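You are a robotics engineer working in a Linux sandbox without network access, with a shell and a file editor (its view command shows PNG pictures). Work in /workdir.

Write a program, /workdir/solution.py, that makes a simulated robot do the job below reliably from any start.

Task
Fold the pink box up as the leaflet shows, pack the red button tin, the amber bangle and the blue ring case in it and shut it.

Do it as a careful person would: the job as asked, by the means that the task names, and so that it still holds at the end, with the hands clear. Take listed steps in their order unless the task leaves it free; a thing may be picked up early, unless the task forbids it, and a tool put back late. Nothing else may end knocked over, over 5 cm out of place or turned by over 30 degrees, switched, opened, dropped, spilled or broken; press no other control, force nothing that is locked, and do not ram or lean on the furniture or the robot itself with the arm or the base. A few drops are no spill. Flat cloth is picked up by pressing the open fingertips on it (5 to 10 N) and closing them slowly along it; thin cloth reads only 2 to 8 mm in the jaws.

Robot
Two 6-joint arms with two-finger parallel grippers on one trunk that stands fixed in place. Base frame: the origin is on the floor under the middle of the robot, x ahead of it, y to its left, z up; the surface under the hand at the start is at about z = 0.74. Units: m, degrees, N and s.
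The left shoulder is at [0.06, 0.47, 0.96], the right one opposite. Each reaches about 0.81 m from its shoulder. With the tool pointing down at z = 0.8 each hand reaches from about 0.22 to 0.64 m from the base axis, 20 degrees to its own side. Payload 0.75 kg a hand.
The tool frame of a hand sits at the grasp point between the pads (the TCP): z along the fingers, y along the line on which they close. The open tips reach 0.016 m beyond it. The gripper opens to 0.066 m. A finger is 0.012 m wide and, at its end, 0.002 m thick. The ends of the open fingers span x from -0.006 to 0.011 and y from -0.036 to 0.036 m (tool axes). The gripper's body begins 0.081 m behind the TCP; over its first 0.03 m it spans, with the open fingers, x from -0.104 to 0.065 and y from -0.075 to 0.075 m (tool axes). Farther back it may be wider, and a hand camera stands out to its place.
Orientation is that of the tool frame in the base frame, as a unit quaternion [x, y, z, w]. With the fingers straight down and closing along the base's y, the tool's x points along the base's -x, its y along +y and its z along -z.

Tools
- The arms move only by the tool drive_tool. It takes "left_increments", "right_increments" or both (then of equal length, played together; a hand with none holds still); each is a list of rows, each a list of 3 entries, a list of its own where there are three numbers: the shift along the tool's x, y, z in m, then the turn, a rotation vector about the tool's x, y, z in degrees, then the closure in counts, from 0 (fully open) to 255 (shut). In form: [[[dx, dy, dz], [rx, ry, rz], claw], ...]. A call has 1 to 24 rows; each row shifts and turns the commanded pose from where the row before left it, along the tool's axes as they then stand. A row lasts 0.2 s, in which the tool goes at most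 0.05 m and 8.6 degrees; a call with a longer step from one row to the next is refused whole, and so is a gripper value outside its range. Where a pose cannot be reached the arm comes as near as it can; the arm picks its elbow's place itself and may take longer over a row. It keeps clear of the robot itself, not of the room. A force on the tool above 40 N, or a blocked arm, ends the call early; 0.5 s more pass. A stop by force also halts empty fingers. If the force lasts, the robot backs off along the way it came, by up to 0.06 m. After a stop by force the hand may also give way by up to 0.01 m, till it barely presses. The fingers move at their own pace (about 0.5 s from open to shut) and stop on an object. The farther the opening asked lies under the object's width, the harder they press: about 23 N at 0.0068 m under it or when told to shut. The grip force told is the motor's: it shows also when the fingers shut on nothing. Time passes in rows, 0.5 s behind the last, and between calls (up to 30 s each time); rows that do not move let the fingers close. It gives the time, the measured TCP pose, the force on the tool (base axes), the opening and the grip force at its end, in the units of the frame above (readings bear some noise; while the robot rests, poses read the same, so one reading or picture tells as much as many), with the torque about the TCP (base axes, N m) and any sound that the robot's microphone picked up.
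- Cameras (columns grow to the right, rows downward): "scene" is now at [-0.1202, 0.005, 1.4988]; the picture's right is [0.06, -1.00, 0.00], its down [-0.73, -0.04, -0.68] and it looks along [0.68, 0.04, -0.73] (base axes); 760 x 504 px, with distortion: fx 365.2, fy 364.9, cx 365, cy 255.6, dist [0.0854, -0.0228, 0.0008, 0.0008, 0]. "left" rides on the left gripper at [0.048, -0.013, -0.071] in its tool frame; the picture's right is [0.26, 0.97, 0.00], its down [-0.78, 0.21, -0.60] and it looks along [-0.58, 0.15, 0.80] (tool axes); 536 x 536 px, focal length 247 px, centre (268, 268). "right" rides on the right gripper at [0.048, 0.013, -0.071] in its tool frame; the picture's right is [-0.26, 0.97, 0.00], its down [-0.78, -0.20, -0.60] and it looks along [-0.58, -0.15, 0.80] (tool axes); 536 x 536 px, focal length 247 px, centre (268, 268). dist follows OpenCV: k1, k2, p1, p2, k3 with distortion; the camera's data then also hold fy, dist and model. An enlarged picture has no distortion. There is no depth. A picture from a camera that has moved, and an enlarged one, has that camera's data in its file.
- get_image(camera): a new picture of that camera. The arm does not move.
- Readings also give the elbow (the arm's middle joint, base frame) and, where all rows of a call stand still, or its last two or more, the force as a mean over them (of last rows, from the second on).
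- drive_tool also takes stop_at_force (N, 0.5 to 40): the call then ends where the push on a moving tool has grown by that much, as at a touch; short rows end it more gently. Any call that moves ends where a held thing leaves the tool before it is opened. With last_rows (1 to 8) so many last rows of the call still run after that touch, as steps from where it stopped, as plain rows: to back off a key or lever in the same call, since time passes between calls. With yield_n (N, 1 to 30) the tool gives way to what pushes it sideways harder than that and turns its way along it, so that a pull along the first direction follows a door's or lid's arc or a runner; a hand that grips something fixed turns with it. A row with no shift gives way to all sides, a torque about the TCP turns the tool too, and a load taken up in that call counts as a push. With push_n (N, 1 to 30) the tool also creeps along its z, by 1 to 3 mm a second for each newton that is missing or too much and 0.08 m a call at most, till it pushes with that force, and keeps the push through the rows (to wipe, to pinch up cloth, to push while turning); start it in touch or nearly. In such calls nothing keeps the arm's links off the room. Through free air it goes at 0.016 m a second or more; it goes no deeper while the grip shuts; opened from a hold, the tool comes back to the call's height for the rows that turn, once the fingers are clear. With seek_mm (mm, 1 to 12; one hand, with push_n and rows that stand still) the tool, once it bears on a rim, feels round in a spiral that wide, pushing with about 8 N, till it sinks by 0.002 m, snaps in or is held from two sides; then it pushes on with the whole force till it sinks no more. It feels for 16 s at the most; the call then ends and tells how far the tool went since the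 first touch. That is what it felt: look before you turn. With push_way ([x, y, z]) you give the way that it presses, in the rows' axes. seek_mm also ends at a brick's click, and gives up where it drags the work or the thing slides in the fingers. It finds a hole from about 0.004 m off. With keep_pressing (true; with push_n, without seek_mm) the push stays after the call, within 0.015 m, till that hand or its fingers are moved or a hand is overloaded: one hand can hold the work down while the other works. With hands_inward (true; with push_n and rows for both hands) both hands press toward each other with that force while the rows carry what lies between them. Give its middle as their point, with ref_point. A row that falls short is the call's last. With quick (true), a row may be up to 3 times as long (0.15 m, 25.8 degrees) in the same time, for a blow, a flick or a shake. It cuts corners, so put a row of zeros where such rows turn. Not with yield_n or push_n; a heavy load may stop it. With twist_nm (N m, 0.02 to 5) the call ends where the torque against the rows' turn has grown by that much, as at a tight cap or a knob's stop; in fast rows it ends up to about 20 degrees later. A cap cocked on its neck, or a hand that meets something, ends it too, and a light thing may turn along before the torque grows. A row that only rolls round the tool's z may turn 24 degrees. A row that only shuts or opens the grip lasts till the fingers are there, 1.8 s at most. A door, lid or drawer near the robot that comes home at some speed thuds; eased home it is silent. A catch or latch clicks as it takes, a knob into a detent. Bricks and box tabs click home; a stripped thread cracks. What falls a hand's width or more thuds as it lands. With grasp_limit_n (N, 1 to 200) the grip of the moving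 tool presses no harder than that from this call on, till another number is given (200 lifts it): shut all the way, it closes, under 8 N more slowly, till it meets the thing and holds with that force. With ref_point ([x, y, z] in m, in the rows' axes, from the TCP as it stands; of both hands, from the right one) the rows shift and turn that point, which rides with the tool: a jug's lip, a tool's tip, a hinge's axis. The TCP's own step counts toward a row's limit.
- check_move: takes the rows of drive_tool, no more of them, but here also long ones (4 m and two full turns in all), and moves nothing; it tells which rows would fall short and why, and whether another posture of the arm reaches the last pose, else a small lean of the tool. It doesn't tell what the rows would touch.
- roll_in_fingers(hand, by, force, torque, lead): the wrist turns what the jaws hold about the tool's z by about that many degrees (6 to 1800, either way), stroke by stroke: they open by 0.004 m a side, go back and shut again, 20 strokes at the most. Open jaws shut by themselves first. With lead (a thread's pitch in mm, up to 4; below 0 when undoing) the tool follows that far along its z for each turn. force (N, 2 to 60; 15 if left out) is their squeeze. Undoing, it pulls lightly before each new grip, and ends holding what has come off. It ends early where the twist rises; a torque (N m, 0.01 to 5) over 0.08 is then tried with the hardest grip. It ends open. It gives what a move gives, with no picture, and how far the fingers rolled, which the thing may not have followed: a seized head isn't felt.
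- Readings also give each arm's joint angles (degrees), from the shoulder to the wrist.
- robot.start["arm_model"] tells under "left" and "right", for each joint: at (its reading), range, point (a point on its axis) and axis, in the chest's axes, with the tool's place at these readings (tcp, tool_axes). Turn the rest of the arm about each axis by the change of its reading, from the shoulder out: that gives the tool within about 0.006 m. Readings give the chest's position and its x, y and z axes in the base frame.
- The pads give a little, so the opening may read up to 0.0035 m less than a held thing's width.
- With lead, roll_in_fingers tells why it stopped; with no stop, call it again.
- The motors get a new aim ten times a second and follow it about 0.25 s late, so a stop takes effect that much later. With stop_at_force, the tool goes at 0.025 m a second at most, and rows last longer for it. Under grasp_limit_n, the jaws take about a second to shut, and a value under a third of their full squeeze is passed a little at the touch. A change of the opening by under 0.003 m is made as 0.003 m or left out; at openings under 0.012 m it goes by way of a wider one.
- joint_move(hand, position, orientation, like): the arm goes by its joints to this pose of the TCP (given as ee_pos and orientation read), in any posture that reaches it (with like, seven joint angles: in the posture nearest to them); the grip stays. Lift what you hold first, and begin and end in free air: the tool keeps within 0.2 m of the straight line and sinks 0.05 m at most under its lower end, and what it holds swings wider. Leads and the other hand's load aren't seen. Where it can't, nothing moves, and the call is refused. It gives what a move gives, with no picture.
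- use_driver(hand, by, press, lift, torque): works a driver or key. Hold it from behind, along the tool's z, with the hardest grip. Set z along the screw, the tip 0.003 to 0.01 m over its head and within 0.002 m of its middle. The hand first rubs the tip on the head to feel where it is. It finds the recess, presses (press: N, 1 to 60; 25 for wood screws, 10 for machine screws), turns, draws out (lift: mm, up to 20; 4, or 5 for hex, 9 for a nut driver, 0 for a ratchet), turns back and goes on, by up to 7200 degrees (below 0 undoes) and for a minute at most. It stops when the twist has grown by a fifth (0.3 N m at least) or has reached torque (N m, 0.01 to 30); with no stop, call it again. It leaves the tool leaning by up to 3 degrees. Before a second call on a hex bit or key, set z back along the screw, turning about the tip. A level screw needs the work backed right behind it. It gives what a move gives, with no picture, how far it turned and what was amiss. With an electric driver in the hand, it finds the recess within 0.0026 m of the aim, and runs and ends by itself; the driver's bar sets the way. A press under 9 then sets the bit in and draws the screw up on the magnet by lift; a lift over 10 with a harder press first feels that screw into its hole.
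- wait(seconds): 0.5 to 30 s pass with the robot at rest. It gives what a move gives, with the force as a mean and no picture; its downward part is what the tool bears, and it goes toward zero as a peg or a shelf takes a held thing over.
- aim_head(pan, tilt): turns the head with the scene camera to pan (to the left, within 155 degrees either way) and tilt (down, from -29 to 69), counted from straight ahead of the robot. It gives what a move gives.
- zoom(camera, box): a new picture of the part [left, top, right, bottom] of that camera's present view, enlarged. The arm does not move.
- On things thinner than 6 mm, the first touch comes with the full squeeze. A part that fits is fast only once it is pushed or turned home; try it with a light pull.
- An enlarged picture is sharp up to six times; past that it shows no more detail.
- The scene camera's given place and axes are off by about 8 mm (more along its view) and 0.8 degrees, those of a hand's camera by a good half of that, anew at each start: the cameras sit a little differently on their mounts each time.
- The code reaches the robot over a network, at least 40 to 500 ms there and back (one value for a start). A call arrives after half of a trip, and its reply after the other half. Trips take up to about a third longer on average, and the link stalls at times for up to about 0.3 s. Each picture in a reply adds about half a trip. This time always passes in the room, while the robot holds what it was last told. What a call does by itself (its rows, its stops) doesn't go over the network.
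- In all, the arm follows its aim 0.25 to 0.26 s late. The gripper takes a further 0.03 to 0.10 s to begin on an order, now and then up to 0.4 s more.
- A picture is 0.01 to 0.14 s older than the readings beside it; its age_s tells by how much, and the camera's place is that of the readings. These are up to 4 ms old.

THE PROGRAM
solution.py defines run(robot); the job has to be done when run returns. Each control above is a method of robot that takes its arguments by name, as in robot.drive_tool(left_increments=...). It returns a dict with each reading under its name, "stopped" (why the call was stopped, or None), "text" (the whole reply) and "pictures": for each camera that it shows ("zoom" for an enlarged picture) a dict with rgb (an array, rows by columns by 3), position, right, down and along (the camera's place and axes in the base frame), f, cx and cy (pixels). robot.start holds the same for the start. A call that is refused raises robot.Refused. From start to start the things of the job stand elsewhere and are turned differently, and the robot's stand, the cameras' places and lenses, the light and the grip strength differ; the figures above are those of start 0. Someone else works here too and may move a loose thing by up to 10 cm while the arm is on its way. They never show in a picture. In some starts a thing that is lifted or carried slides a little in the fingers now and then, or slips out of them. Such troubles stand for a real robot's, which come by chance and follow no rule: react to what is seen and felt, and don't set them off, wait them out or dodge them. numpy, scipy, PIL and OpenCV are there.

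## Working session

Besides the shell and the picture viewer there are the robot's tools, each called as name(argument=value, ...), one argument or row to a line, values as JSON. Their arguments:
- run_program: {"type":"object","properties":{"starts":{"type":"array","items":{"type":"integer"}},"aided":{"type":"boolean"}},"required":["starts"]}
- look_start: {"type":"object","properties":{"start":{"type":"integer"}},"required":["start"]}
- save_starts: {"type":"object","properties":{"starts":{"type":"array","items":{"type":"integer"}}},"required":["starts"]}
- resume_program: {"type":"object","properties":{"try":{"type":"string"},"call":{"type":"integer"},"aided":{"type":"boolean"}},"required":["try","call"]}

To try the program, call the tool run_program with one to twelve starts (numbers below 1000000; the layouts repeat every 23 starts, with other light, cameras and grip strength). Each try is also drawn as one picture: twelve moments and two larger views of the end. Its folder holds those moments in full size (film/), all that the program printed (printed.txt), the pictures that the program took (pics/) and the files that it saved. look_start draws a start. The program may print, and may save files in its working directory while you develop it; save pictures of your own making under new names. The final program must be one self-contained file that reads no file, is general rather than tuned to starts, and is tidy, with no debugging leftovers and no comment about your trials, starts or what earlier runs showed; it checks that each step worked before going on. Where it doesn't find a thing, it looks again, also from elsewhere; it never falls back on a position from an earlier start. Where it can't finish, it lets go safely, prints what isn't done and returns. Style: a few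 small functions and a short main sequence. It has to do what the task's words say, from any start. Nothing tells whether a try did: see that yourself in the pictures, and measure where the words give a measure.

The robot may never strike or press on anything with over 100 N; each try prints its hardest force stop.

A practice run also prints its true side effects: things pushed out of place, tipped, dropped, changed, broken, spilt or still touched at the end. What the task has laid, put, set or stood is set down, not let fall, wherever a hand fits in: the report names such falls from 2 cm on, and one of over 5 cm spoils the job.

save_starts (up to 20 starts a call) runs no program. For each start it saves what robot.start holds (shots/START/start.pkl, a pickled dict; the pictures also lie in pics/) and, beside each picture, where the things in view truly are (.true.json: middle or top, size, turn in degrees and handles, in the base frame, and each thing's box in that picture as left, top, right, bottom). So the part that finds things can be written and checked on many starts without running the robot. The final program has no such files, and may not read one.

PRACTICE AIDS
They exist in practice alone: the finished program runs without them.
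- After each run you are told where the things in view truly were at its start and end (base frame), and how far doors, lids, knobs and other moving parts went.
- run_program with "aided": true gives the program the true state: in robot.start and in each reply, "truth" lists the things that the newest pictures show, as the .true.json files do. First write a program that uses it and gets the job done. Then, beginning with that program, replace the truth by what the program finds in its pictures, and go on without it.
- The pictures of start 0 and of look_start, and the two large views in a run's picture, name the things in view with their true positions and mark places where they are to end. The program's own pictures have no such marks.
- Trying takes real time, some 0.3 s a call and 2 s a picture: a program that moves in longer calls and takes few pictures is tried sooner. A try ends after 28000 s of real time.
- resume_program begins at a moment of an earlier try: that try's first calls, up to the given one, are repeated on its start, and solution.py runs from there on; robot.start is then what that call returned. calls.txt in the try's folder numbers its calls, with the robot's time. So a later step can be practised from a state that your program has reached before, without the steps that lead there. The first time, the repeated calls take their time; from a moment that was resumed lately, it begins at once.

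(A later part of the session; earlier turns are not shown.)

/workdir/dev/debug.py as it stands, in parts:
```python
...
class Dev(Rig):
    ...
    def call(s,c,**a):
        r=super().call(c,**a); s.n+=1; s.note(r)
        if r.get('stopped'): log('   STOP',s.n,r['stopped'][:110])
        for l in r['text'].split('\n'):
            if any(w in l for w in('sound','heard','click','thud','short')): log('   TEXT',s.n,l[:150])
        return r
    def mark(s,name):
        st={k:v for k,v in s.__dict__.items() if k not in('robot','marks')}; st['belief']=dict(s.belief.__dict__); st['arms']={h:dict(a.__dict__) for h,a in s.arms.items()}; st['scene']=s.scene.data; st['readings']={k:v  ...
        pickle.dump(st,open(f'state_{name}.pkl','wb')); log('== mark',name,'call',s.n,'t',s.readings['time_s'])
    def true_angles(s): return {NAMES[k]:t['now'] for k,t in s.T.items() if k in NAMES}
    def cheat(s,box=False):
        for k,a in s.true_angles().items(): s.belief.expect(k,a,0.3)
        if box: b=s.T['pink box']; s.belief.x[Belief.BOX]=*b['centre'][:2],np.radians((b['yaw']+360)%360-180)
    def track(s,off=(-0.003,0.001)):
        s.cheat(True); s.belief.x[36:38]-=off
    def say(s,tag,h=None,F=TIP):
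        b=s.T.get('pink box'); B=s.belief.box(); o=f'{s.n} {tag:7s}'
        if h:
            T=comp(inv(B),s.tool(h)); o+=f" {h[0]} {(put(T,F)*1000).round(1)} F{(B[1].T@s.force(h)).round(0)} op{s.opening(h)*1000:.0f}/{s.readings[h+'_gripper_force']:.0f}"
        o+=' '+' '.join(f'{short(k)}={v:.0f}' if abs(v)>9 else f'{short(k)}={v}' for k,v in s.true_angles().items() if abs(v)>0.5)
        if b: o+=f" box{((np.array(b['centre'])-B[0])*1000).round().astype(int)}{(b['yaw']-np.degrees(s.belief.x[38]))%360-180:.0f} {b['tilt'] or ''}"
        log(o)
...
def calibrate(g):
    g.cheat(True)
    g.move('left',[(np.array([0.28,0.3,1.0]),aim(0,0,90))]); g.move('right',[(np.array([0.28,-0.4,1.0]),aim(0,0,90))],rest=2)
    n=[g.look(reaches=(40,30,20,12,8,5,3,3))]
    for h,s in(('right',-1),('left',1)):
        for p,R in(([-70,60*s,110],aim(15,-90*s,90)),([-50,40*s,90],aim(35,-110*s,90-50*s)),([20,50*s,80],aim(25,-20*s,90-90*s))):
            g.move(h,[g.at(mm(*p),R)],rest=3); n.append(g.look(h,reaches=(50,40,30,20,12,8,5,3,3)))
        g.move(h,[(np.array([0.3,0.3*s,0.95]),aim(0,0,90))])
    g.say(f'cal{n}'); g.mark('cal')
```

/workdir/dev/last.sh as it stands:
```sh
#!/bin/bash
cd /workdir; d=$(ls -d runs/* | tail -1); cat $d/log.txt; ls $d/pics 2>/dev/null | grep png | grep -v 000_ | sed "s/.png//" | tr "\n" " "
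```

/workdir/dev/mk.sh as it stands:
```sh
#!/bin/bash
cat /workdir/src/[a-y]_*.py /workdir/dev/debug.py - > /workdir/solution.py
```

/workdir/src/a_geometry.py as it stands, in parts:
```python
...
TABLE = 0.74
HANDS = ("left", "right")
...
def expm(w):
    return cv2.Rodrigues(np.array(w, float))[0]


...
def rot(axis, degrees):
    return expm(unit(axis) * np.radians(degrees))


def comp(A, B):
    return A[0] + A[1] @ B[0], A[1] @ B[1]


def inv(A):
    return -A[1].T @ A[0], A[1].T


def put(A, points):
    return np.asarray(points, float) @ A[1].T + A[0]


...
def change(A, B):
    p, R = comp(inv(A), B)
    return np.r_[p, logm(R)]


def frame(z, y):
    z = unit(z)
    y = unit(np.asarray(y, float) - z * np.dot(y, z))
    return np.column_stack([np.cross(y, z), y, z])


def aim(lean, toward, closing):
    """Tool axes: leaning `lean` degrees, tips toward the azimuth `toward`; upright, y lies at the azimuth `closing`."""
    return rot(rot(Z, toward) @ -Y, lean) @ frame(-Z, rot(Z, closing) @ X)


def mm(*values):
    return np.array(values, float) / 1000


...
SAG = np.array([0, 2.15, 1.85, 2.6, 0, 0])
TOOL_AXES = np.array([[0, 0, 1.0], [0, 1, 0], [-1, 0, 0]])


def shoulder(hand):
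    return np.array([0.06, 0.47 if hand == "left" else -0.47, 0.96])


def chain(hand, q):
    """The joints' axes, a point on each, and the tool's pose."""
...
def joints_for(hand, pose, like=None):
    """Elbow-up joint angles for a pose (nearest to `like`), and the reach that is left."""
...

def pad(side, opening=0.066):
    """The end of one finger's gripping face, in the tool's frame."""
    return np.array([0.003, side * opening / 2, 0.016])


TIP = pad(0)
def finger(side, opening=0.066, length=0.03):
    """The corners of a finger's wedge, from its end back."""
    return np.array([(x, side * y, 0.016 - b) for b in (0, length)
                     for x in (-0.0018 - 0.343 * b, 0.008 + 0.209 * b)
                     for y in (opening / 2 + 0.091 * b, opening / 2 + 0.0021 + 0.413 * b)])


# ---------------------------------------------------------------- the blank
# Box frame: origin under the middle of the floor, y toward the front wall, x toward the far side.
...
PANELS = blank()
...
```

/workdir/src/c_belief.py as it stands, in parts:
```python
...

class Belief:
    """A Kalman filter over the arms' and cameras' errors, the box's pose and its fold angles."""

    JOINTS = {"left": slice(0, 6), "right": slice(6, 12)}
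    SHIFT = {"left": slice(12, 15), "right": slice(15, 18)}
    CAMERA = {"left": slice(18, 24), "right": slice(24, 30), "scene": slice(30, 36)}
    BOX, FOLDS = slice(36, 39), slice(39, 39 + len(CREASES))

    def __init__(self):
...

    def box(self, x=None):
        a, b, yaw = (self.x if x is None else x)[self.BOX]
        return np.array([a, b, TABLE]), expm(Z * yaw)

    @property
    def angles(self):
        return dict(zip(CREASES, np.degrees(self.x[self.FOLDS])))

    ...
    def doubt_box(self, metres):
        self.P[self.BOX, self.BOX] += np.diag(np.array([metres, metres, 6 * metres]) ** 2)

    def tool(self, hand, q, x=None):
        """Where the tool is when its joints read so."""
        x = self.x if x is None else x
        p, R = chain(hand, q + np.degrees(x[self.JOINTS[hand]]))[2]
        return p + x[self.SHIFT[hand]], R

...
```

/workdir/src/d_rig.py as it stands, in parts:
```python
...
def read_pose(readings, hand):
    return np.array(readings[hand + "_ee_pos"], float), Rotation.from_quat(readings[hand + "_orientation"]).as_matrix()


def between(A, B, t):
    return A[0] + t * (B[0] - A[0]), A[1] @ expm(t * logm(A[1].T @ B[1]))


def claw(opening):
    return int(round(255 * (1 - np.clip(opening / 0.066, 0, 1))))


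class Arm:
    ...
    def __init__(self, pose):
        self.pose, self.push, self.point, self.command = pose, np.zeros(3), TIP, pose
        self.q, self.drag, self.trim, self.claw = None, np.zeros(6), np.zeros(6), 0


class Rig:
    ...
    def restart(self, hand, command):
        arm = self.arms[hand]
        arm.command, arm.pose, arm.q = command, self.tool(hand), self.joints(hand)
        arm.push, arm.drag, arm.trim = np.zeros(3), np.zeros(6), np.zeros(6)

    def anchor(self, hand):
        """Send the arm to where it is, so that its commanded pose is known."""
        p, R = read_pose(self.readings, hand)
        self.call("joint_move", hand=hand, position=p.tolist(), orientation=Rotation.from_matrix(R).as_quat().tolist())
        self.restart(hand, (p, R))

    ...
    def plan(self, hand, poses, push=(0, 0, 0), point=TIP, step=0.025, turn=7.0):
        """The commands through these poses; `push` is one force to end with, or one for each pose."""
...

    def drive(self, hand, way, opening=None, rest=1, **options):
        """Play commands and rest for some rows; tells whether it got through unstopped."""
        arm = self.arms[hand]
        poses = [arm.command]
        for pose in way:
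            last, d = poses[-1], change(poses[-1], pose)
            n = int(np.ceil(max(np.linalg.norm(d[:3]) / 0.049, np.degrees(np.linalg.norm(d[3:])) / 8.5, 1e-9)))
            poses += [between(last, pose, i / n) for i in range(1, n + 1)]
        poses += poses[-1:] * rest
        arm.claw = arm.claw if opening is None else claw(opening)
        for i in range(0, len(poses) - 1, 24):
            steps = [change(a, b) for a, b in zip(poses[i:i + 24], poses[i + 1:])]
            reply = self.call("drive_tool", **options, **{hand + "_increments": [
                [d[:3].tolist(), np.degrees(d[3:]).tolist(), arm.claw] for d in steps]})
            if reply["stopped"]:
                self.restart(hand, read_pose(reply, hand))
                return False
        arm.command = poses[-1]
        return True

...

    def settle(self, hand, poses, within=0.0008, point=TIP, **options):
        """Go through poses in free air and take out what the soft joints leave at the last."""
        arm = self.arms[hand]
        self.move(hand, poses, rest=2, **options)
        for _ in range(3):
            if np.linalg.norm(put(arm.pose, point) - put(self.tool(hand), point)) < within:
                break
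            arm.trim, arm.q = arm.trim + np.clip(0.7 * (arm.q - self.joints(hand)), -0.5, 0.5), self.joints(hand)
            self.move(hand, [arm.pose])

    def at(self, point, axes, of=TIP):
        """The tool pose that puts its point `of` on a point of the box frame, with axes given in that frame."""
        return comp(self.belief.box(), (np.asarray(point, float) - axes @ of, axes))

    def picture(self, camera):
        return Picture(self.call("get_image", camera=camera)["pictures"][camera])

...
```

resume_program(
  try="017_start5",
  call=19,
  aided=true,
)

```text
start 5: the program ran to its end; ended at 177 s after 54 calls; force stops 0; side effects: none; picture: runs/025_start5/film.png
truly, at the start (base frame, m): pink box middle [0.416, -0.016, 0.741], turned 178.0 degrees; red button tin middle [0.443, 0.259, 0.749], turned -97.0 degrees; pink box inside top [0.416, -0.017, 0.742], turned 178.0 degrees; amber bangle middle [0.56, 0.279, 0.749], turned -93.0 degrees; blue ring case middle [0.59, 0.191, 0.752], turned 130.0 degrees; pink box right side middle [0.303, -0.012, 0.741], turned to -0.0 degrees (shut 90.0, open 0.0); pink box right back ear middle [0.3, -0.114, 0.741], turned to 0.0 degrees (shut 90.0, open 0.0); pink box inner wall middle [0.421, 0.144, 0.741], turned to -0.0 degrees (shut 90.0, open 0.0); small folded orange t-shirt middle [0.44, 0.485, 0.771], turned -89.0 degrees; pink box wall top middle [0.42, 0.115, 0.741], turned to -0.0 degrees (shut 90.0, open 0.0); pink box right front ear middle [0.307, 0.09, 0.741], turned to -0.0 degrees (shut 90.0, open 0.0); pink box back wall middle [0.412, -0.118, 0.741], turned to -0.0 degrees (shut 90.0, open 0.0); pink box right lid wing middle [0.307, -0.215, 0.741],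 turned to 0.0 degrees (shut 90.0, open 0.0); small folded blue t-shirt middle [0.443, 0.489, 0.75], turned -91.0 degrees; pink box front wall middle [0.419, 0.086, 0.741], turned to -0.0 degrees (shut 90.0, open 0.0); pink box lid middle [0.409, -0.215, 0.741], turned to 0.0 degrees (shut 90.0, open 0.0)
truly, at the end (base frame, m): pink box middle [0.448, 0.001, 0.741], turned -177.0 degrees; red button tin middle [0.443, 0.259, 0.749], turned -97.0 degrees; pink box inside top [0.448, 0.0, 0.743], turned -177.0 degrees; amber bangle middle [0.56, 0.279, 0.749], turned -93.0 degrees; blue ring case middle [0.59, 0.191, 0.752], turned 130.0 degrees; pink box right lid wing middle [0.371, -0.205, 0.761], turned to 78.3 degrees (shut 90.0, open 0.0); pink box right back ear middle [0.34, -0.105, 0.741], turned to 0.0 degrees (shut 90.0, open 0.0); pink box lid middle [0.457, -0.198, 0.741], turned to 0.0 degrees (shut 90.0, open 0.0); pink box lid flap middle [0.461, -0.291, 0.741], turned to 0.3 degrees (shut 90.0, open 0.0); pink box back wall middle [0.453, -0.1, 0.741], turned to -0.0 degrees (shut 90.0, open 0.0); pink box right side middle [0.335, -0.004, 0.741], turned to 0.1 degrees (shut 90.0, open 0.0); pink box left lid wing middle [0.559, -0.197, 0.741], turned to 0.6 degrees (shut 90.0, open 0.0); pink box left back ear middle [0.565, -0.095, 0.742], turned to 0.4 degrees (shut 90.0, open 0.0); small folded orange t-shirt middle [0.44, 0.485, 0.771], turned -89.0 degrees; pink box inner wall middle [0.441, 0.161, 0.741], turned to 0.0 degrees (shut 90.0, open 0.0); pink box right front ear middle [0.331, 0.098, 0.741], turned to 0.0 degrees (shut 90.0, open 0.0)
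truly, parts that move: pink box right side turns from 90 (shut) to 0 (open) degrees: -0 at the start, -0 to 0.1 on the way, 0.1 at the end; pink box right back ear turns from 90 (shut) to 0 (open) degrees: 0 at the start, 0 to 0 on the way, 0 at the end; pink box inner wall turns from 90 (shut) to 0 (open) degrees: -0 at the start, -0 to -0 on the way, 0 at the end; pink box wall top turns from 90 (shut) to 0 (open) degrees: -0 at the start, -0 to -0 on the way, 0 at the end; pink box right front ear turns from 90 (shut) to 0 (open) degrees: -0 at the start, -0 to 0.1 on the way, 0 at the end; pink box back wall turns from 90 (shut) to 0 (open) degrees: -0 at the start, -0.1 to -0 on the way, -0 at the end; pink box right lid wing turns from 90 (shut) to 0 (open) degrees: 0 at the start, 0 to 131.8 on the way, 78.3 at the end; pink box front wall turns from 90 (shut) to 0 (open) degrees: -0 at the start, -0 to -0 on the way, -0 at the end
```

```bash
cd /workdir && dev/last.sh
```

```text
24 down    r [ -66.4 -212.7    1.3] F[ 1. -0.  4.] op66/0  box[-3  1  1]0 
25 shut    r [ -69.1 -212.5    1.5] F[-0. -2.  7.] op59/7  box[-4  1  1]0 
26 b0      r [ -70.2 -212.4    1.1] F[-3. -4. 17.] op57/10 nW=3.3 box[-4  1  1]0 
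27 b10     r [ -70.2 -212.5    1.3] F[-3. -2. 17.] op57/8 nW=16 box[-4  1  1]0 
28 b20     r [ -72.1 -212.7    1.3] F[-4. -4. 18.] op54/7 nW=28 box[-4  1  1]0 
29 b30     r [ -73.  -212.9    1.7] F[-6. -4. 21.] op52/6 nW=39 box[-4  1  1]0 
30 b40     r [ -77.  -213.5    2. ] F[1. 1. 6.] op28/0 nW=16 box[-5  0  1]0 
31 b47     r [ -86.2 -215.7    2.3] F[-2. -2.  1.] op0/24 nW=16 box[-6  0  1]0 
35 b30     r [ -80.1 -212.8    1.2] F[-2. -2. 13.] op0/23 nW=16 box[-1  2  1]0 
37 off     r [ -99.1 -212.    59.5] F[ 3.  3. -1.] op66/0 nW=16 box[18  8  1]2 
40 down    r [ -71.3 -213.1    1.5] F[-0.  0.  6.] op66/0 nW=16 box[-3  1  1]0 
42 shut    r [ -75.7 -213.4    1.1] F[ 1. -2. 17.] op50/9 nW=16 box[-5  1  1]0 
43 b0      r [ -76.  -213.2    1.4] F[-3. -4. 18.] op50/10 nW=17 box[-5  1  1]0 
44 b10     r [ -75.7 -213.3    1.4] F[-3. -3. 18.] op50/10 nW=29 box[-5  1  1]0 
45 b20     r [ -80.9 -212.7    1.7] F[-6. -4. 18.] op44/7 nW=39 box[-4  1  1]0 
46 b30     r [ -83.2 -212.4    1.5] F[-6. -4. 22.] op41/10 nW=47 box[-3  1  1]0 
47 b40     r [ -83.2 -212.4    1.8] F[-6. -6. 24.] op40/10 nW=57 box[-3  1  1]0 
48 b47     r [ -82.9 -212.6    1.9] F[-8. -5. 27.] op40/10 nW=64 box[-3  1  1]0 
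52 b30     r [ -83.8 -212.4    2.2] F[-2. -0. 13.] op40/10 nW=47 box[-3  1  1]0 
54 off     r [-103.2 -211.9   58.2] F[ 4.  2. -2.] op66/0 nW=36 box[2 4 1]1 
59 down    r [ -71.3 -212.1    1.3] F[ 1. -0.  6.] op66/0 nW=36 box[-3  1  1]0 
61 shut    r [ -93.3 -213.5    1.3] F[ 4. -0. 10.] op9/5 nW=78 box[-15   0   1]-1 
62 b0      r [ -96.7 -213.4    1.2] F[-3. -4. 17.] op2/14 nW=89 box[-16   0   1]-1 
63 b10     r [ -96.8 -213.6    1.3] F[-4. -4. 17.] op2/14 nW=97 box[-16   0   1]-1 
64 b20     r [ -96.5 -213.6    1.1] F[-6. -5. 22.] op2/14 nW=104 box[-16   0   1]-1 
65 b30     r [ -96.3 -213.8    1.2] F[-10.  -7.  23.] op2/14 nW=112 box[-16   0   1]-1 
66 b40     r [ -92.1 -211.8    1.1] F[-10.  -6.  26.] op6/14 nW=116 fW=0.6 box[-12   2   1]-1 
67 b47     r [ -90.8 -211.     1.3] F[-7. -4. 23.] op3/10 nW=128 fW=0.6 box[-12   3   1]0 
71 b30     r [ -89.8 -210.9    1.7] F[3. 3. 9.] op2/11 nW=119 fW=0.6 box[-12   3   1]0 
73 off     r [-102.6 -211.6   58.5] F[ 3.  2. -2.] op66/0 nW=78 fW=0.6 box[3 8 1]2 
== mark end call 73 t 176.5
```

```bash
cd /workdir && python3 - <<'E'
s=open('src/d_rig.py').read()
a=s.index('    def drive('); b=s.index('    def settle(')
s=s[:a]+'''    def drive(self, ways, rest=1, **options):
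        """Play each hand's commands and rest for some rows; tells whether it got through unstopped."""
        poses = {hand: rows_through([self.arms[hand].command] + way) for hand, way in ways.items()}
        count = max(map(len, poses.values())) + rest
        poses = {hand: way + way[-1:] * (count - len(way)) for hand, way in poses.items()}
        for i in range(0, count - 1, 24):
            rows = {hand + "_increments": [[d[:3].tolist(), np.degrees(d[3:]).tolist(), self.arms[hand].claw]
                                           for d in map(change, way[i:i + 24], way[i + 1:])]
                    for hand, way in poses.items()}
            reply = self.call("drive_tool", **options, **rows)
            if reply["stopped"]:
                for hand in HANDS:
                    self.restart(hand, read_pose(reply, hand))
                return False
            for hand in ways:
                self.arms[hand].lost |= hand + " hand out of reach" in reply["text"]
        for hand, way in poses.items():
            self.arms[hand].command = way[-1]
        return True

    def move(self, hand, poses, opening=None, push=(0, 0, 0), point=TIP, step=0.025, turn=7.0, **options):
        if opening is not None:
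            self.arms[hand].claw = claw(opening)
        return self.drive({hand: self.plan(hand, poses, push, point, step, turn)}, **options)

    def grip(self, hand, opening, **options):
        return self.move(hand, [], opening, **options)

    def shift(self, hand, by, opening=None, **options):
        p, R = self.arms[hand].pose
        return self.move(hand, [(p + by, R)], opening, **options)

    def travel(self, hand, pose, opening=None, height=0.11):
        """Rise, swing over by the joints and come down to a pose."""
        def raised(pose):
            return pose[0] + max(0, TABLE + height - put(pose, TIP)[2]) * Z, pose[1]

        arm = self.arms[hand]
        if arm.lost:
            self.move(hand, [raised(arm.pose)])
            self.anchor(hand)
        start, end = raised(arm.pose), raised(pose)
        a, b = joints_for(hand, start, arm.q)[0], joints_for(hand, end)[0]
        way = [chain(hand, a + t * (b - a))[2] for t in np.linspace(0, 1, int(abs(b - a).max() / 7) + 2)]
        way = [(between(start, end, t)[0], R) for t, (_, R) in zip(np.linspace(0, 1, len(way)), way)]
        return self.move(hand, way + [pose], opening, step=0.04, turn=8.0, rest=2)

    def park(self, hand):
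        self.travel(hand, (np.array([0.27, 0.36 if hand == "left" else -0.44, 1.0]), aim(0, 0, 90)), OPEN)

'''+s[b:]
s=s.replace('''def claw(''','''def rows_through(way):
    """The way, cut into steps that a row may take."""
    poses = way[:1]
    for last, pose in zip(way, way[1:]):
        d = change(last, pose)
        n = int(np.ceil(max(np.linalg.norm(d[:3]) / 0.049, np.degrees(np.linalg.norm(d[3:])) / 8.5, 1e-9)))
        poses += [between(last, pose, i / n) for i in range(1, n + 1)]
    return poses


def claw(''')
s=s.replace("np.zeros(6), np.zeros(6), 0\n","np.zeros(6), np.zeros(6), 0\n        self.lost = False\n")
s=s.replace("arm.push, arm.drag, arm.trim = np.zeros(3), np.zeros(6), np.zeros(6)","arm.push, arm.drag, arm.trim, arm.lost = np.zeros(3), np.zeros(6), np.zeros(6), False")
s=s.replace('''    def picture(self''','''    def where(self, hand, point=TIP):
        """A point of the tool in the box frame."""
        return put(comp(inv(self.belief.box()), self.tool(hand)), point)

    def say(self, *a):
        pass

    def picture(self''')
open('src/d_rig.py','w').write(s)
s=open('src/a_geometry.py').read()
s=s.replace('def shoulder(','OPEN = 0.066\n\n\ndef shoulder(').replace("opening=0.066","opening=OPEN").replace("[-1, 0, 0]])\n\n\nOPEN","[-1, 0, 0]])\nOPEN")
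s=s.replace('''# ---------------------------------------------------------------- the blank''','''def lowest(axes, opening=OPEN):
    """The lowest corner of the fingers' ends, in the tool's frame, when the tool has these axes."""
    corners = np.vstack([finger(side, opening)[:4] for side in (1, -1)])
    heights = corners @ axes[2]
    return corners[heights < heights.min() + 1e-4].mean(0)


# ---------------------------------------------------------------- the blank''')
open('src/a_geometry.py','w').write(s)
E
cat > src/e_fold.py <<'E'
# ---------------------------------------------------------------- sliding the box about


def leaning(hand, point, closing, least=0):
    """Tool axes in the base frame that lean away from the shoulder just enough to reach a point."""
    d = point - shoulder(hand)
    for lean in range(least, 42, 3):
        axes = aim(lean, np.degrees(np.arctan2(d[1], d[0])), closing)
        if joints_for(hand, (point - axes @ TIP, axes))[1] > 0.025:
            break
    return axes


def slide(g, spots, goal, force=6):
    """Press a fingertip of each hand on its spot of the flat card and slide the box to (x, y, yaw)."""
    start = g.belief.x[Belief.BOX].copy()
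    count = int(np.abs((goal - start) * [1, 1, 0.3]).max() / 0.008) + 2
    boxes = [box_pose(start + t * (goal - start)) for t in np.linspace(0, 1, count)]
    ways, tips = {}, {}
    for hand, spot in spots.items():
        points = [put(box, spot) for box in boxes]
        axes = leaning(hand, max(points, key=lambda p: np.linalg.norm(p - shoulder(hand))), 90)
        tips[hand] = lowest(axes, 0)
        ways[hand] = [(p - axes @ tips[hand], axes) for p in points]
        g.travel(hand, (ways[hand][0][0] + 0.008 * Z, axes), 0)
    g.drive({hand: g.plan(hand, way[:1], -force * Z, tips[hand]) for hand, way in ways.items()})
    before = {hand: put(g.tool(hand), tips[hand]) for hand in spots}
    for hand in spots:
        g.say("pressed", hand, tips[hand])
    plans = {}
    for hand, way in ways.items():
        d = way[-1][0] - way[0][0]
        level = (before[hand][2] - TABLE - 0.002) * Z
        push = force * (0.3 * d / max(np.linalg.norm(d), 0.005) - Z)
        plans[hand] = g.plan(hand, [(p + level, R) for p, R in way], push, tips[hand])
    g.drive(plans, rest=2)
    for hand in spots:
        g.say("slid", hand, tips[hand])
    g.drive({hand: g.plan(hand, [g.tool(hand)]) for hand in spots})
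    g.drive({hand: g.plan(hand, [(g.tool(hand)[0] + 0.03 * Z, g.tool(hand)[1])]) for hand in spots})
    g.belief.x[Belief.BOX] = goal
    g.belief.doubt_box(0.01)


# ---------------------------------------------------------------- folding a flat panel up


class Pinch:
    """One hand astride a crease: one finger presses beside it, the other takes the panel's edge up."""

    def __init__(self, g, hand, name, along, width, side):
        self.g, self.hand, self.width, self.side = g, hand, width, side
        _, at, self.out, _ = PANELS[name]
        self.crease = at + along * abs(np.cross(Z, self.out))
        self.foot = self.crease - (OPEN - width) / 2 * self.out + 0.002 * Z

    def pose(self, tilt, opening=OPEN, lift=0.0):
        axes = rot(np.cross(self.out, Z), tilt) @ frame(-Z, self.side * self.out)
        lift += 0.0021 * max(np.sin(np.radians(tilt)), 0)
        return self.g.at(self.foot + lift * Z, axes, pad(-self.side, opening))

    def level(self):
        """Feel for the table with one finger and for the card with the other: the tilt at which both touch."""
        g, heights = self.g, []
        for tilt, side, lift in ((-4.5, self.side, 0.003), (1.0, -self.side, 0)):
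            g.move(self.hand, [self.pose(tilt, lift=lift + 0.004)], rest=0)
            g.move(self.hand, [self.pose(tilt, lift=lift - 0.001)], push=-4 * Z, point=pad(side))
            heights.append(g.where(self.hand, pad(side))[2])
            g.say("touch", self.hand, pad(side))
        self.foot[2] = heights[1]
        return np.degrees((heights[0] + 0.0002 - heights[1]) / OPEN)

    def press(self, tilts, opening, force=16, **options):
        g = self.g
        g.move(self.hand, [self.pose(tilt, opening) for tilt in tilts], push=-force * Z,
               point=pad(-self.side, opening), turn=4, **options)

    def follow(self):
        """Take over where the pressing finger has got to; gives the opening."""
        opening = self.g.opening(self.hand)
        self.foot[:2] = self.g.where(self.hand, pad(-self.side, opening))[:2]
        return opening

    def fold(self, angle, most=47, hold=5):
        """One stroke; gives the angle to which the panel was bent."""
        g, hand = self.g, self.hand
        g.travel(hand, self.pose(-2, lift=0.065), OPEN)
        g.settle(hand, [self.pose(-2, lift=0.006)])
        tilt = self.level() if angle < 8 else -1.0
        self.press([tilt], OPEN, 8)
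        g.say("down", hand, pad(self.side))
        opening, gap = self.follow(), OPEN - (OPEN - self.width) / 2 - self.width * np.cos(np.radians(angle))
        while opening > 0.004:
            wanted = max(opening - gap - 0.012, 0)
            g.arms[hand].claw = claw(wanted)
            self.press([tilt], opening - gap, grasp_limit_n=6 if angle < 8 else 12, rest=4)
            opening, gap = self.follow(), min(0.008, g.opening(hand))
            g.say("shut", hand, pad(self.side, opening))
            if opening > wanted + 0.005:
                break
        for tilts in ([10], [25], [most]):
            self.press(tilts, opening, 18 if opening > 0.01 else 6)
            opening = self.follow()
            g.say(f"b{tilts[0]}", hand, pad(self.side, opening))
        g.call("wait", seconds=hold)
        back = 0 if opening < 0.01 else most / 2
        self.press([back], opening, 4)
        g.move(hand, [self.pose(back, opening, 0.003)])
        g.grip(hand, min(opening + 0.025, OPEN), grasp_limit_n=200)
        g.shift(hand, 0.06 * Z)
        return most + (85 if opening < 0.01 else angle + 3)


E
sed -i 's/^    def box(self, x=None):/    def box(self, x=None):\n        return box_pose((self.x if x is None else x)[self.BOX])/' src/c_belief.py && python3 - <<'E'
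s=open('/workdir/src/c_belief.py').read()
s=s.replace('''        a, b, yaw = (self.x if x is None else x)[self.BOX]
        return np.array([a, b, TABLE]), expm(Z * yaw)
''','')
s=s.replace("class Belief:",'''def box_pose(place):
    return np.array([place[0], place[1], TABLE]), expm(Z * place[2])


class Belief:''')
open('/workdir/src/c_belief.py','w').write(s)
s=open('/workdir/dev/debug.py').read()
s=s.replace("    def track(s,off=(-0.003,0.001)):\n        s.cheat(True); s.belief.x[36:38]-=off\n","    def track(s):\n        s.say('see'); s.cheat(True); s.belief.x[36:38]-=s.off\n")
s=s.replace("    g.say(f'cal{n}');","    g.off=np.array(g.T['pink box']['centre'][:2])-g.belief.x[36:38]\n    g.say(f'cal{n}');")
s=s.replace("if abs(v)>0.5)","if abs(v)>2.5 and abs(v-s.last.get(k,0))>0.7); s.last=s.true_angles()").replace("s.T={};","s.T={}; s.last={};")
open('/workdir/dev/debug.py','w').write(s)
E
dev/mk.sh <<'E'
def main(g):
    calibrate(g)
    slide(g,{'left':mm(0,160,2),'right':mm(0,-200,2)},np.array([0.33,-0.14,0.0])); g.track(); g.park('left'); g.mark('slid')
    for name,s in (('far',1),('near',1)):
        for k in range(4):
            a=g.belief.angles[name]
            if a>70: break
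            Pinch(g,'right',name,-0.02,0.052,s).fold(a); g.track()
        if name=='far':
            slide(g,{'left':mm(0,160,2),'right':mm(0,-200,2)},np.array([0.375,-0.14,0.0])); g.track(); g.park('left')
E
```

```text
(no output)
```

run_program(
  starts=[5],
  aided=true,
)

```text
start 5: the program ran to its end; ended at 386 s after 197 calls; force stops 1, the hardest at 40 N; side effects: none; picture: runs/026_start5/film.png
truly, at the start (base frame, m): pink box middle [0.416, -0.016, 0.741], turned 178.0 degrees; red button tin middle [0.443, 0.259, 0.749], turned -97.0 degrees; pink box inside top [0.416, -0.017, 0.742], turned 178.0 degrees; amber bangle middle [0.56, 0.279, 0.749], turned -93.0 degrees; blue ring case middle [0.59, 0.191, 0.752], turned 130.0 degrees; pink box right side middle [0.303, -0.012, 0.741], turned to -0.0 degrees (shut 90.0, open 0.0); pink box right back ear middle [0.3, -0.114, 0.741], turned to 0.0 degrees (shut 90.0, open 0.0); pink box inner wall middle [0.421, 0.144, 0.741], turned to -0.0 degrees (shut 90.0, open 0.0); small folded orange t-shirt middle [0.44, 0.485, 0.771], turned -89.0 degrees; pink box wall top middle [0.42, 0.115, 0.741], turned to -0.0 degrees (shut 90.0, open 0.0); pink box right front ear middle [0.307, 0.09, 0.741], turned to -0.0 degrees (shut 90.0, open 0.0); pink box back wall middle [0.412, -0.118, 0.741], turned to -0.0 degrees (shut 90.0, open 0.0); pink box right lid wing middle [0.307, -0.215, 0.741], turned to 0.0 degrees (shut 90.0, open 0.0); small folded blue t-shirt middle [0.443, 0.489, 0.75], turned -91.0 degrees; pink box front wall middle [0.419, 0.086, 0.741], turned to -0.0 degrees (shut 90.0, open 0.0); pink box lid middle [0.409, -0.215, 0.741], turned to 0.0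 degrees (shut 90.0, open 0.0)
truly, at the end (base frame, m): pink box middle [0.366, -0.133, 0.741], turned -179.0 degrees; red button tin middle [0.443, 0.259, 0.749], turned -97.0 degrees; pink box inside top [0.366, -0.134, 0.743], turned -179.0 degrees; amber bangle middle [0.56, 0.279, 0.749], turned -93.0 degrees; blue ring case middle [0.59, 0.191, 0.752], turned 130.0 degrees; pink box right side middle [0.254, -0.134, 0.741], turned to 0.0 degrees (shut 90.0, open 0.0); pink box right back ear middle [0.255, -0.236, 0.741], turned to 0.0 degrees (shut 90.0, open 0.0); pink box right front ear middle [0.252, -0.032, 0.741], turned to 0.0 degrees (shut 90.0, open 0.0); pink box back wall middle [0.368, -0.235, 0.741], turned to -0.0 degrees (shut 90.0, open 0.0); pink box front wall middle [0.365, -0.031, 0.741], turned to 0.0 degrees (shut 90.0, open 0.0); pink box wall top middle [0.364, -0.002, 0.741], turned to -0.0 degrees (shut 90.0, open 0.0); pink box inner wall middle [0.364, 0.027, 0.741], turned to 0.0 degrees (shut 90.0, open 0.0); pink box right lid wing middle [0.266, -0.337, 0.741], turned to 0.0 degrees (shut 90.0, open 0.0); pink box left side middle [0.479, -0.131, 0.741], turned to 0.1 degrees (shut 90.0, open 0.0); pink box lid middle [0.369, -0.332, 0.741], turned to 0.0 degrees (shut 90.0, open 0.0); pink box left back ear middle [0.48, -0.233, 0.741], turned to 0.0 degrees (shut 90.0, open 0.0)
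truly, parts that move: pink box right side turns from 90 (shut) to 0 (open) degrees: -0 at the start, -0 to -0 on the way, 0 at the end; pink box right back ear turns from 90 (shut) to 0 (open) degrees: 0 at the start, 0 to 0 on the way, 0 at the end; pink box inner wall turns from 90 (shut) to 0 (open) degrees: -0 at the start, -0 to 0.1 on the way, 0 at the end; pink box wall top turns from 90 (shut) to 0 (open) degrees: -0 at the start, -0.1 to -0 on the way, -0 at the end; pink box right front ear turns from 90 (shut) to 0 (open) degrees: -0 at the start, -0 to -0 on the way, 0 at the end; pink box back wall turns from 90 (shut) to 0 (open) degrees: -0 at the start, -0 to -0 on the way, -0 at the end; pink box right lid wing turns from 90 (shut) to 0 (open) degrees: 0 at the start, 0 to 0 on the way, 0 at the end; pink box front wall turns from 90 (shut) to 0 (open) degrees: -0 at the start, -0 to -0 on the way, 0 at the end
```

```bash
cd /workdir && dev/last.sh
```

```text
19 cal[488, 257, 194, 162, 255, 243, 243]  box[-4  1  1]0 
== mark cal call 19 t 42.1
22 pressed l [ -3.6 161.6   2.1] F[-7.  5. 16.] op0/25  box[-4  1  1]0 
22 pressed r [  -3.2 -201.2    1.1] F[-3. -1. 14.] op0/26  box[-4  1  1]0 
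23 slid    l [-86.2  36.8   1.4] F[-1.  7.  9.] op0/26  box[ -68 -103    1]2 
23 slid    r [ -79.5 -326.3    1.3] F[3. 3. 4.] op0/26  box[ -68 -103    1]2 
25 see      box[22 20  1]0 
== mark slid call 26 t 63.6
31 touch   r [143.4 -20.8  -1.5] F[-4. -3. 11.] op65/0  box[-4  1  1]0 
33 touch   r [ 79.5 -21.5   0.9] F[-0. -1. 12.] op66/0  box[-4  1  1]0 
34 down    r [145.4 -21.3  -1.4] F[-4. -4. 13.] op66/1  box[-4  1  1]0 
35 shut    r [139.4 -21.   -0.9] F[ 1.  1. 25.] op59/7  box[-3  1  1]0 
36 b10     r [127.1 -21.6   8.9] F[ 0.  2. 12.] op47/0  box[-3  1  1]0 
37 b25     r [120.9 -23.6  20.5] F[ 6.  4. 11.] op46/0  box[-4  0  1]0 
   TEXT 38 right hand out of reach, approached as far as the arm can: row 3 (row 3: joint 6 at its end (1 is at the shoulder); short by 0.002 m and 3.0 degrees)
38 b47     r [119.2 -23.4  24.1] F[ 5.  3. 10.] op46/0  box[-4  0  1]0 
43 see      box[-5  0  1]0 
50 touch   r [144.1 -20.4  -1.5] F[-0. -1. 12.] op65/0  box[-4  1  1]0 
   STOP 52 stopped in row 2 (right hand): the force on the tool passed its limit at 40 N (the readings are from after the
52 touch   r [ 79.5 -22.1   1. ] F[-2. -1.  0.] op66/0  box[-4  1  1]0 
53 down    r [146.9 -20.   -0.4] F[-4. -2.  1.] op66/0  box[-4  1  1]0 
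54 shut    r [139.9 -19.8  -0.6] F[-2. -1. 15.] op56/6  box[-3  1  1]0 
55 b10     r [132.  -20.2   9.1] F[1. 1. 8.] op48/0  box[-2  1  1]0 
56 b25     r [126.6 -22.4  21.1] F[4. 4. 5.] op47/0  box[-3  0  1]0 
   TEXT 57 right hand out of reach, approached as far as the arm can: row 3 (row 3: joint 6 at its end (1 is at the shoulder); short by 0.003 m and 3.0 degrees)
57 b47     r [124.7 -22.3  25.1] F[2. 2. 5.] op47/0  box[-3  0  1]0 
62 see      box[-4 -1  1]0 
71 touch   r [142.9 -20.5  -1.6] F[-3. -3.  9.] op66/0  box[-4  1  1]0 
73 touch   r [ 78.2 -21.7   1.1] F[-1. -2. 10.] op66/0  box[-4  1  1]0 
74 down    r [144.5 -20.9  -1.3] F[-6. -5. 11.] op66/0  box[-4  2  1]0 
75 shut    r [140.5 -20.9  -0.8] F[ 5.  4. 22.] op60/6  box[-2  2  1]0 
76 b10     r [129.5 -22.    9.3] F[ 1.  0. 11.] op48/0  box[-4  1  1]0 
77 b25     r [123.9 -23.7  21.1] F[ 5.  5. 10.] op47/0  box[-5  1  1]-1 
   TEXT 78 right hand out of reach, approached as far as the arm can: row 3 (row 3: joint 6 at its end (1 is at the shoulder); short by 0.003 m and 3.0 degrees)
78 b47     r [122.  -23.8  24.8] F[ 4.  4. 10.] op47/0  box[-5  1  1]-1 
83 see      box[-6  0  1]-1 
92 touch   r [143.4 -20.3  -1.4] F[-2. -2. 11.] op66/0  box[-4  1  1]0 
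94 touch   r [ 78.5 -20.8   1. ] F[ 0. -0. 15.] op66/0  box[-4  1  1]0 
95 down    r [144.5 -20.4  -1.3] F[-5. -4. 13.] op66/0  box[-4  1  1]0 
96 shut    r [139.4 -20.3  -0.4] F[ 2.  2. 23.] op60/6  box[-4  2  1]0 
97 b10     r [137.3 -20.6  11.5] F[ 5.  5. 12.] op59/5 far=14 box[-4  2  1]0 
98 b25     r [121.5 -22.2  20.2] F[ 2.  3. 11.] op46/0  box[-4  1  1]0 
   TEXT 99 right hand out of reach, approached as far as the arm can: row 2 (row 2: joint 6 at its end (1 is at the shoulder); short by 0.002 m and 3.0 degrees)
99 b47     r [119.7 -22.1  23.7] F[ 2.  2. 10.] op46/0  box[-4  1  1]0 
104 see      box[-4  1  1]0 
109 pressed l [  1.6 162.3   1.5] F[-4.  4.  8.] op0/23  box[-4  1  1]0 
109 pressed r [  -3.  -201.7    1.3] F[-0. -1. 10.] op0/26  box[-4  1  1]0 
110 slid    l [ 25.6 146.    1.7] F[-1.  2.  2.] op0/23  box[13 -8  1]2 
110 slid    r [  25.2 -212.9    1. ] F[-6.  0.  8.] op0/26  box[13 -8  1]2 
112 see      box[-9  7  1]1 
   TEXT 117 right hand out of reach, approached as far as the arm can: row 1 (row 1: the arm would meet the robot's body; short by 0.015 m and 1.0 degrees)
117 touch   r [-143.1  -20.1    3.1] F[ 3.  3. -2.] op66/0  box[-4  1  1]0 
119 touch   r [-77.9 -16.7  13. ] F[0. 1. 1.] op66/0  box[-4  1  1]0 
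120 down    r [-144.9  -19.1   10.9] F[ 2.  3. -2.] op66/0  box[-4  1  1]0 
   TEXT 121 right hand out of reach, approached as far as the arm can: row 1 (row 1: the arm would meet the robot's body; short by 0.003 m and 1.0 degrees)
121 shut    r [-140.5  -20.9   11.1] F[-0.  0.  0.] op54/0  box[-4  1  1]0 
122 b10     r [-140.1  -21.3   28.2] F[-2. -3.  1.] op48/0  box[-4  1  1]0 
123 b25     r [-133.9  -20.6   38. ] F[-2. -2. -0.] op48/0  box[-4  1  1]0 
124 b47     r [-116.7  -20.7   46.4] F[-2. -3.  1.] op48/0  box[-4  1  1]0 
129 see      box[-4  1  1]0 
   TEXT 135 right hand out of reach, approached as far as the arm can: row 1 (row 1: the arm would meet the robot's body; short by 0.014 m and 1.0 degrees)
135 touch   r [-143.2  -20.7    3.2] F[ 3.  3. -1.] op66/0  box[-4  1  1]0 
137 touch   r [-77.6 -17.6  12.3] F[0. 1. 2.] op66/0  box[-4  1  1]0 
138 down    r [-145.5  -19.8    9.9] F[ 2.  2. -2.] op66/0  box[-4  1  1]0 
   TEXT 139 right hand out of reach, approached as far as the arm can: row 1 (row 1: the arm would meet the robot's body; short by 0.004 m and 1.0 degrees)
139 shut    r [-139.1  -22.2   10.1] F[1. 1. 0.] op51/0  box[-4  1  1]0 
140 shut    r [-129.3  -22.3   14.6] F[ 2.  3. -2.] op33/0  box[-4  1  1]0 
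141 shut    r [-116.7  -21.    18.5] F[-0.  1. -3.] op12/0  box[-4  1  1]0 
142 shut    r [-108.8  -19.1   21.2] F[-1.  0. -2.] op0/0  box[-4  1  1]0 
143 b10     r [-105.8  -12.    27.5] F[-2. -2.  0.] op0/0  box[-4  1  1]0 
144 b25     r [-101.    -5.5   28. ] F[-2. -2.  1.] op0/0  box[-4  1  1]0 
145 b47     r [-96.3   0.4  25.8] F[-3. -2.  1.] op0/0  box[-4  1  1]0 
150 see      box[-4  1  1]0 
   TEXT 158 right hand out of reach, approached as far as the arm can: row 1 (row 1: the arm would meet the robot's body; short by 0.014 m and 1.0 degrees)
158 touch   r [-142.9  -19.8    2.9] F[ 2.  2. -1.] op66/0  box[-4  1  1]0 
160 touch   r [-77.2 -16.9  12.5] F[1. 0. 2.] op66/0  box[-4  1  1]0 
161 down    r [-145.2  -19.4   10.5] F[ 1.  2. -3.] op66/0  box[-4  1  1]0 
   TEXT 162 right hand out of reach, approached as far as the arm can: row 1 (row 1: the arm would meet the robot's body; short by 0.004 m and 1.0 degrees)
162 shut    r [-137.1  -22.    11.2] F[0. 1. 1.] op48/0  box[-4  1  1]0 
163 shut    r [-127.4  -22.2   14.9] F[ 1.  3. -2.] op29/0  box[-4  1  1]0 
164 shut    r [-116.7  -21.9   18.5] F[-1. -0. -2.] op12/0  box[-4  1  1]0 
165 shut    r [-108.3  -20.    21.3] F[ 1. -0. -2.] op0/0  box[-4  1  1]0 
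166 b10     r [-105.1  -12.5   28.4] F[-1. -3.  0.] op0/0  box[-4  1  1]0 
167 b25     r [-100.    -5.9   28.2] F[-3. -1. -0.] op0/0  box[-4  1  1]0 
168 b47     r [-94.4   0.2  26.2] F[-3. -2.  1.] op0/0  box[-4  1  1]0 
173 see      box[-4  1  1]0 
   TEXT 182 right hand out of reach, approached as far as the arm can: row 1 (row 1: the arm would meet the robot's body; short by 0.013 m and 1.0 degrees)
182 touch   r [-143.2  -19.1    3.7] F[ 3.  3. -0.] op66/0  box[-4  1  1]0 
184 touch   r [-78.1 -16.2  11.7] F[-0.  1.  0.] op66/0  box[-4  1  1]0 
185 down    r [-145.1  -19.8   11.1] F[ 1.  2. -2.] op66/0  box[-4  1  1]0 
   TEXT 186 right hand out of reach, approached as far as the arm can: row 2 (row 2: the arm would meet the robot's body; short by 0.003 m and 1.0 degrees)
186 shut    r [-138.   -21.6   11. ] F[0. 0. 1.] op51/0  box[-4  1  1]0 
187 shut    r [-127.7  -24.    12.3] F[ 1.  2. -2.] op30/0  box[-4  1  1]0 
188 shut    r [-117.9  -25.1   14.8] F[ 1.  2. -2.] op12/0  box[-4  1  1]0 
189 shut    r [-110.4  -27.1   15.5] F[ 1.  1. -2.] op0/20  box[-4  1  1]0 
190 b10     r [-108.   -21.4   24.5] F[-2. -2.  1.] op0/20  box[-4  1  1]0 
191 b25     r [-103.9  -16.2   23.7] F[-2. -2.  1.] op0/20  box[-4  1  1]0 
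192 b47     r [-99.1 -11.3  21.5] F[-3. -3.  2.] op0/20  box[-4  1  1]0 
197 see      box[-4  1  1]0 
== mark end call 197 t 386.2
006_zoom 009_right 011_right 014_right 018_left 020_left 023_left 
```

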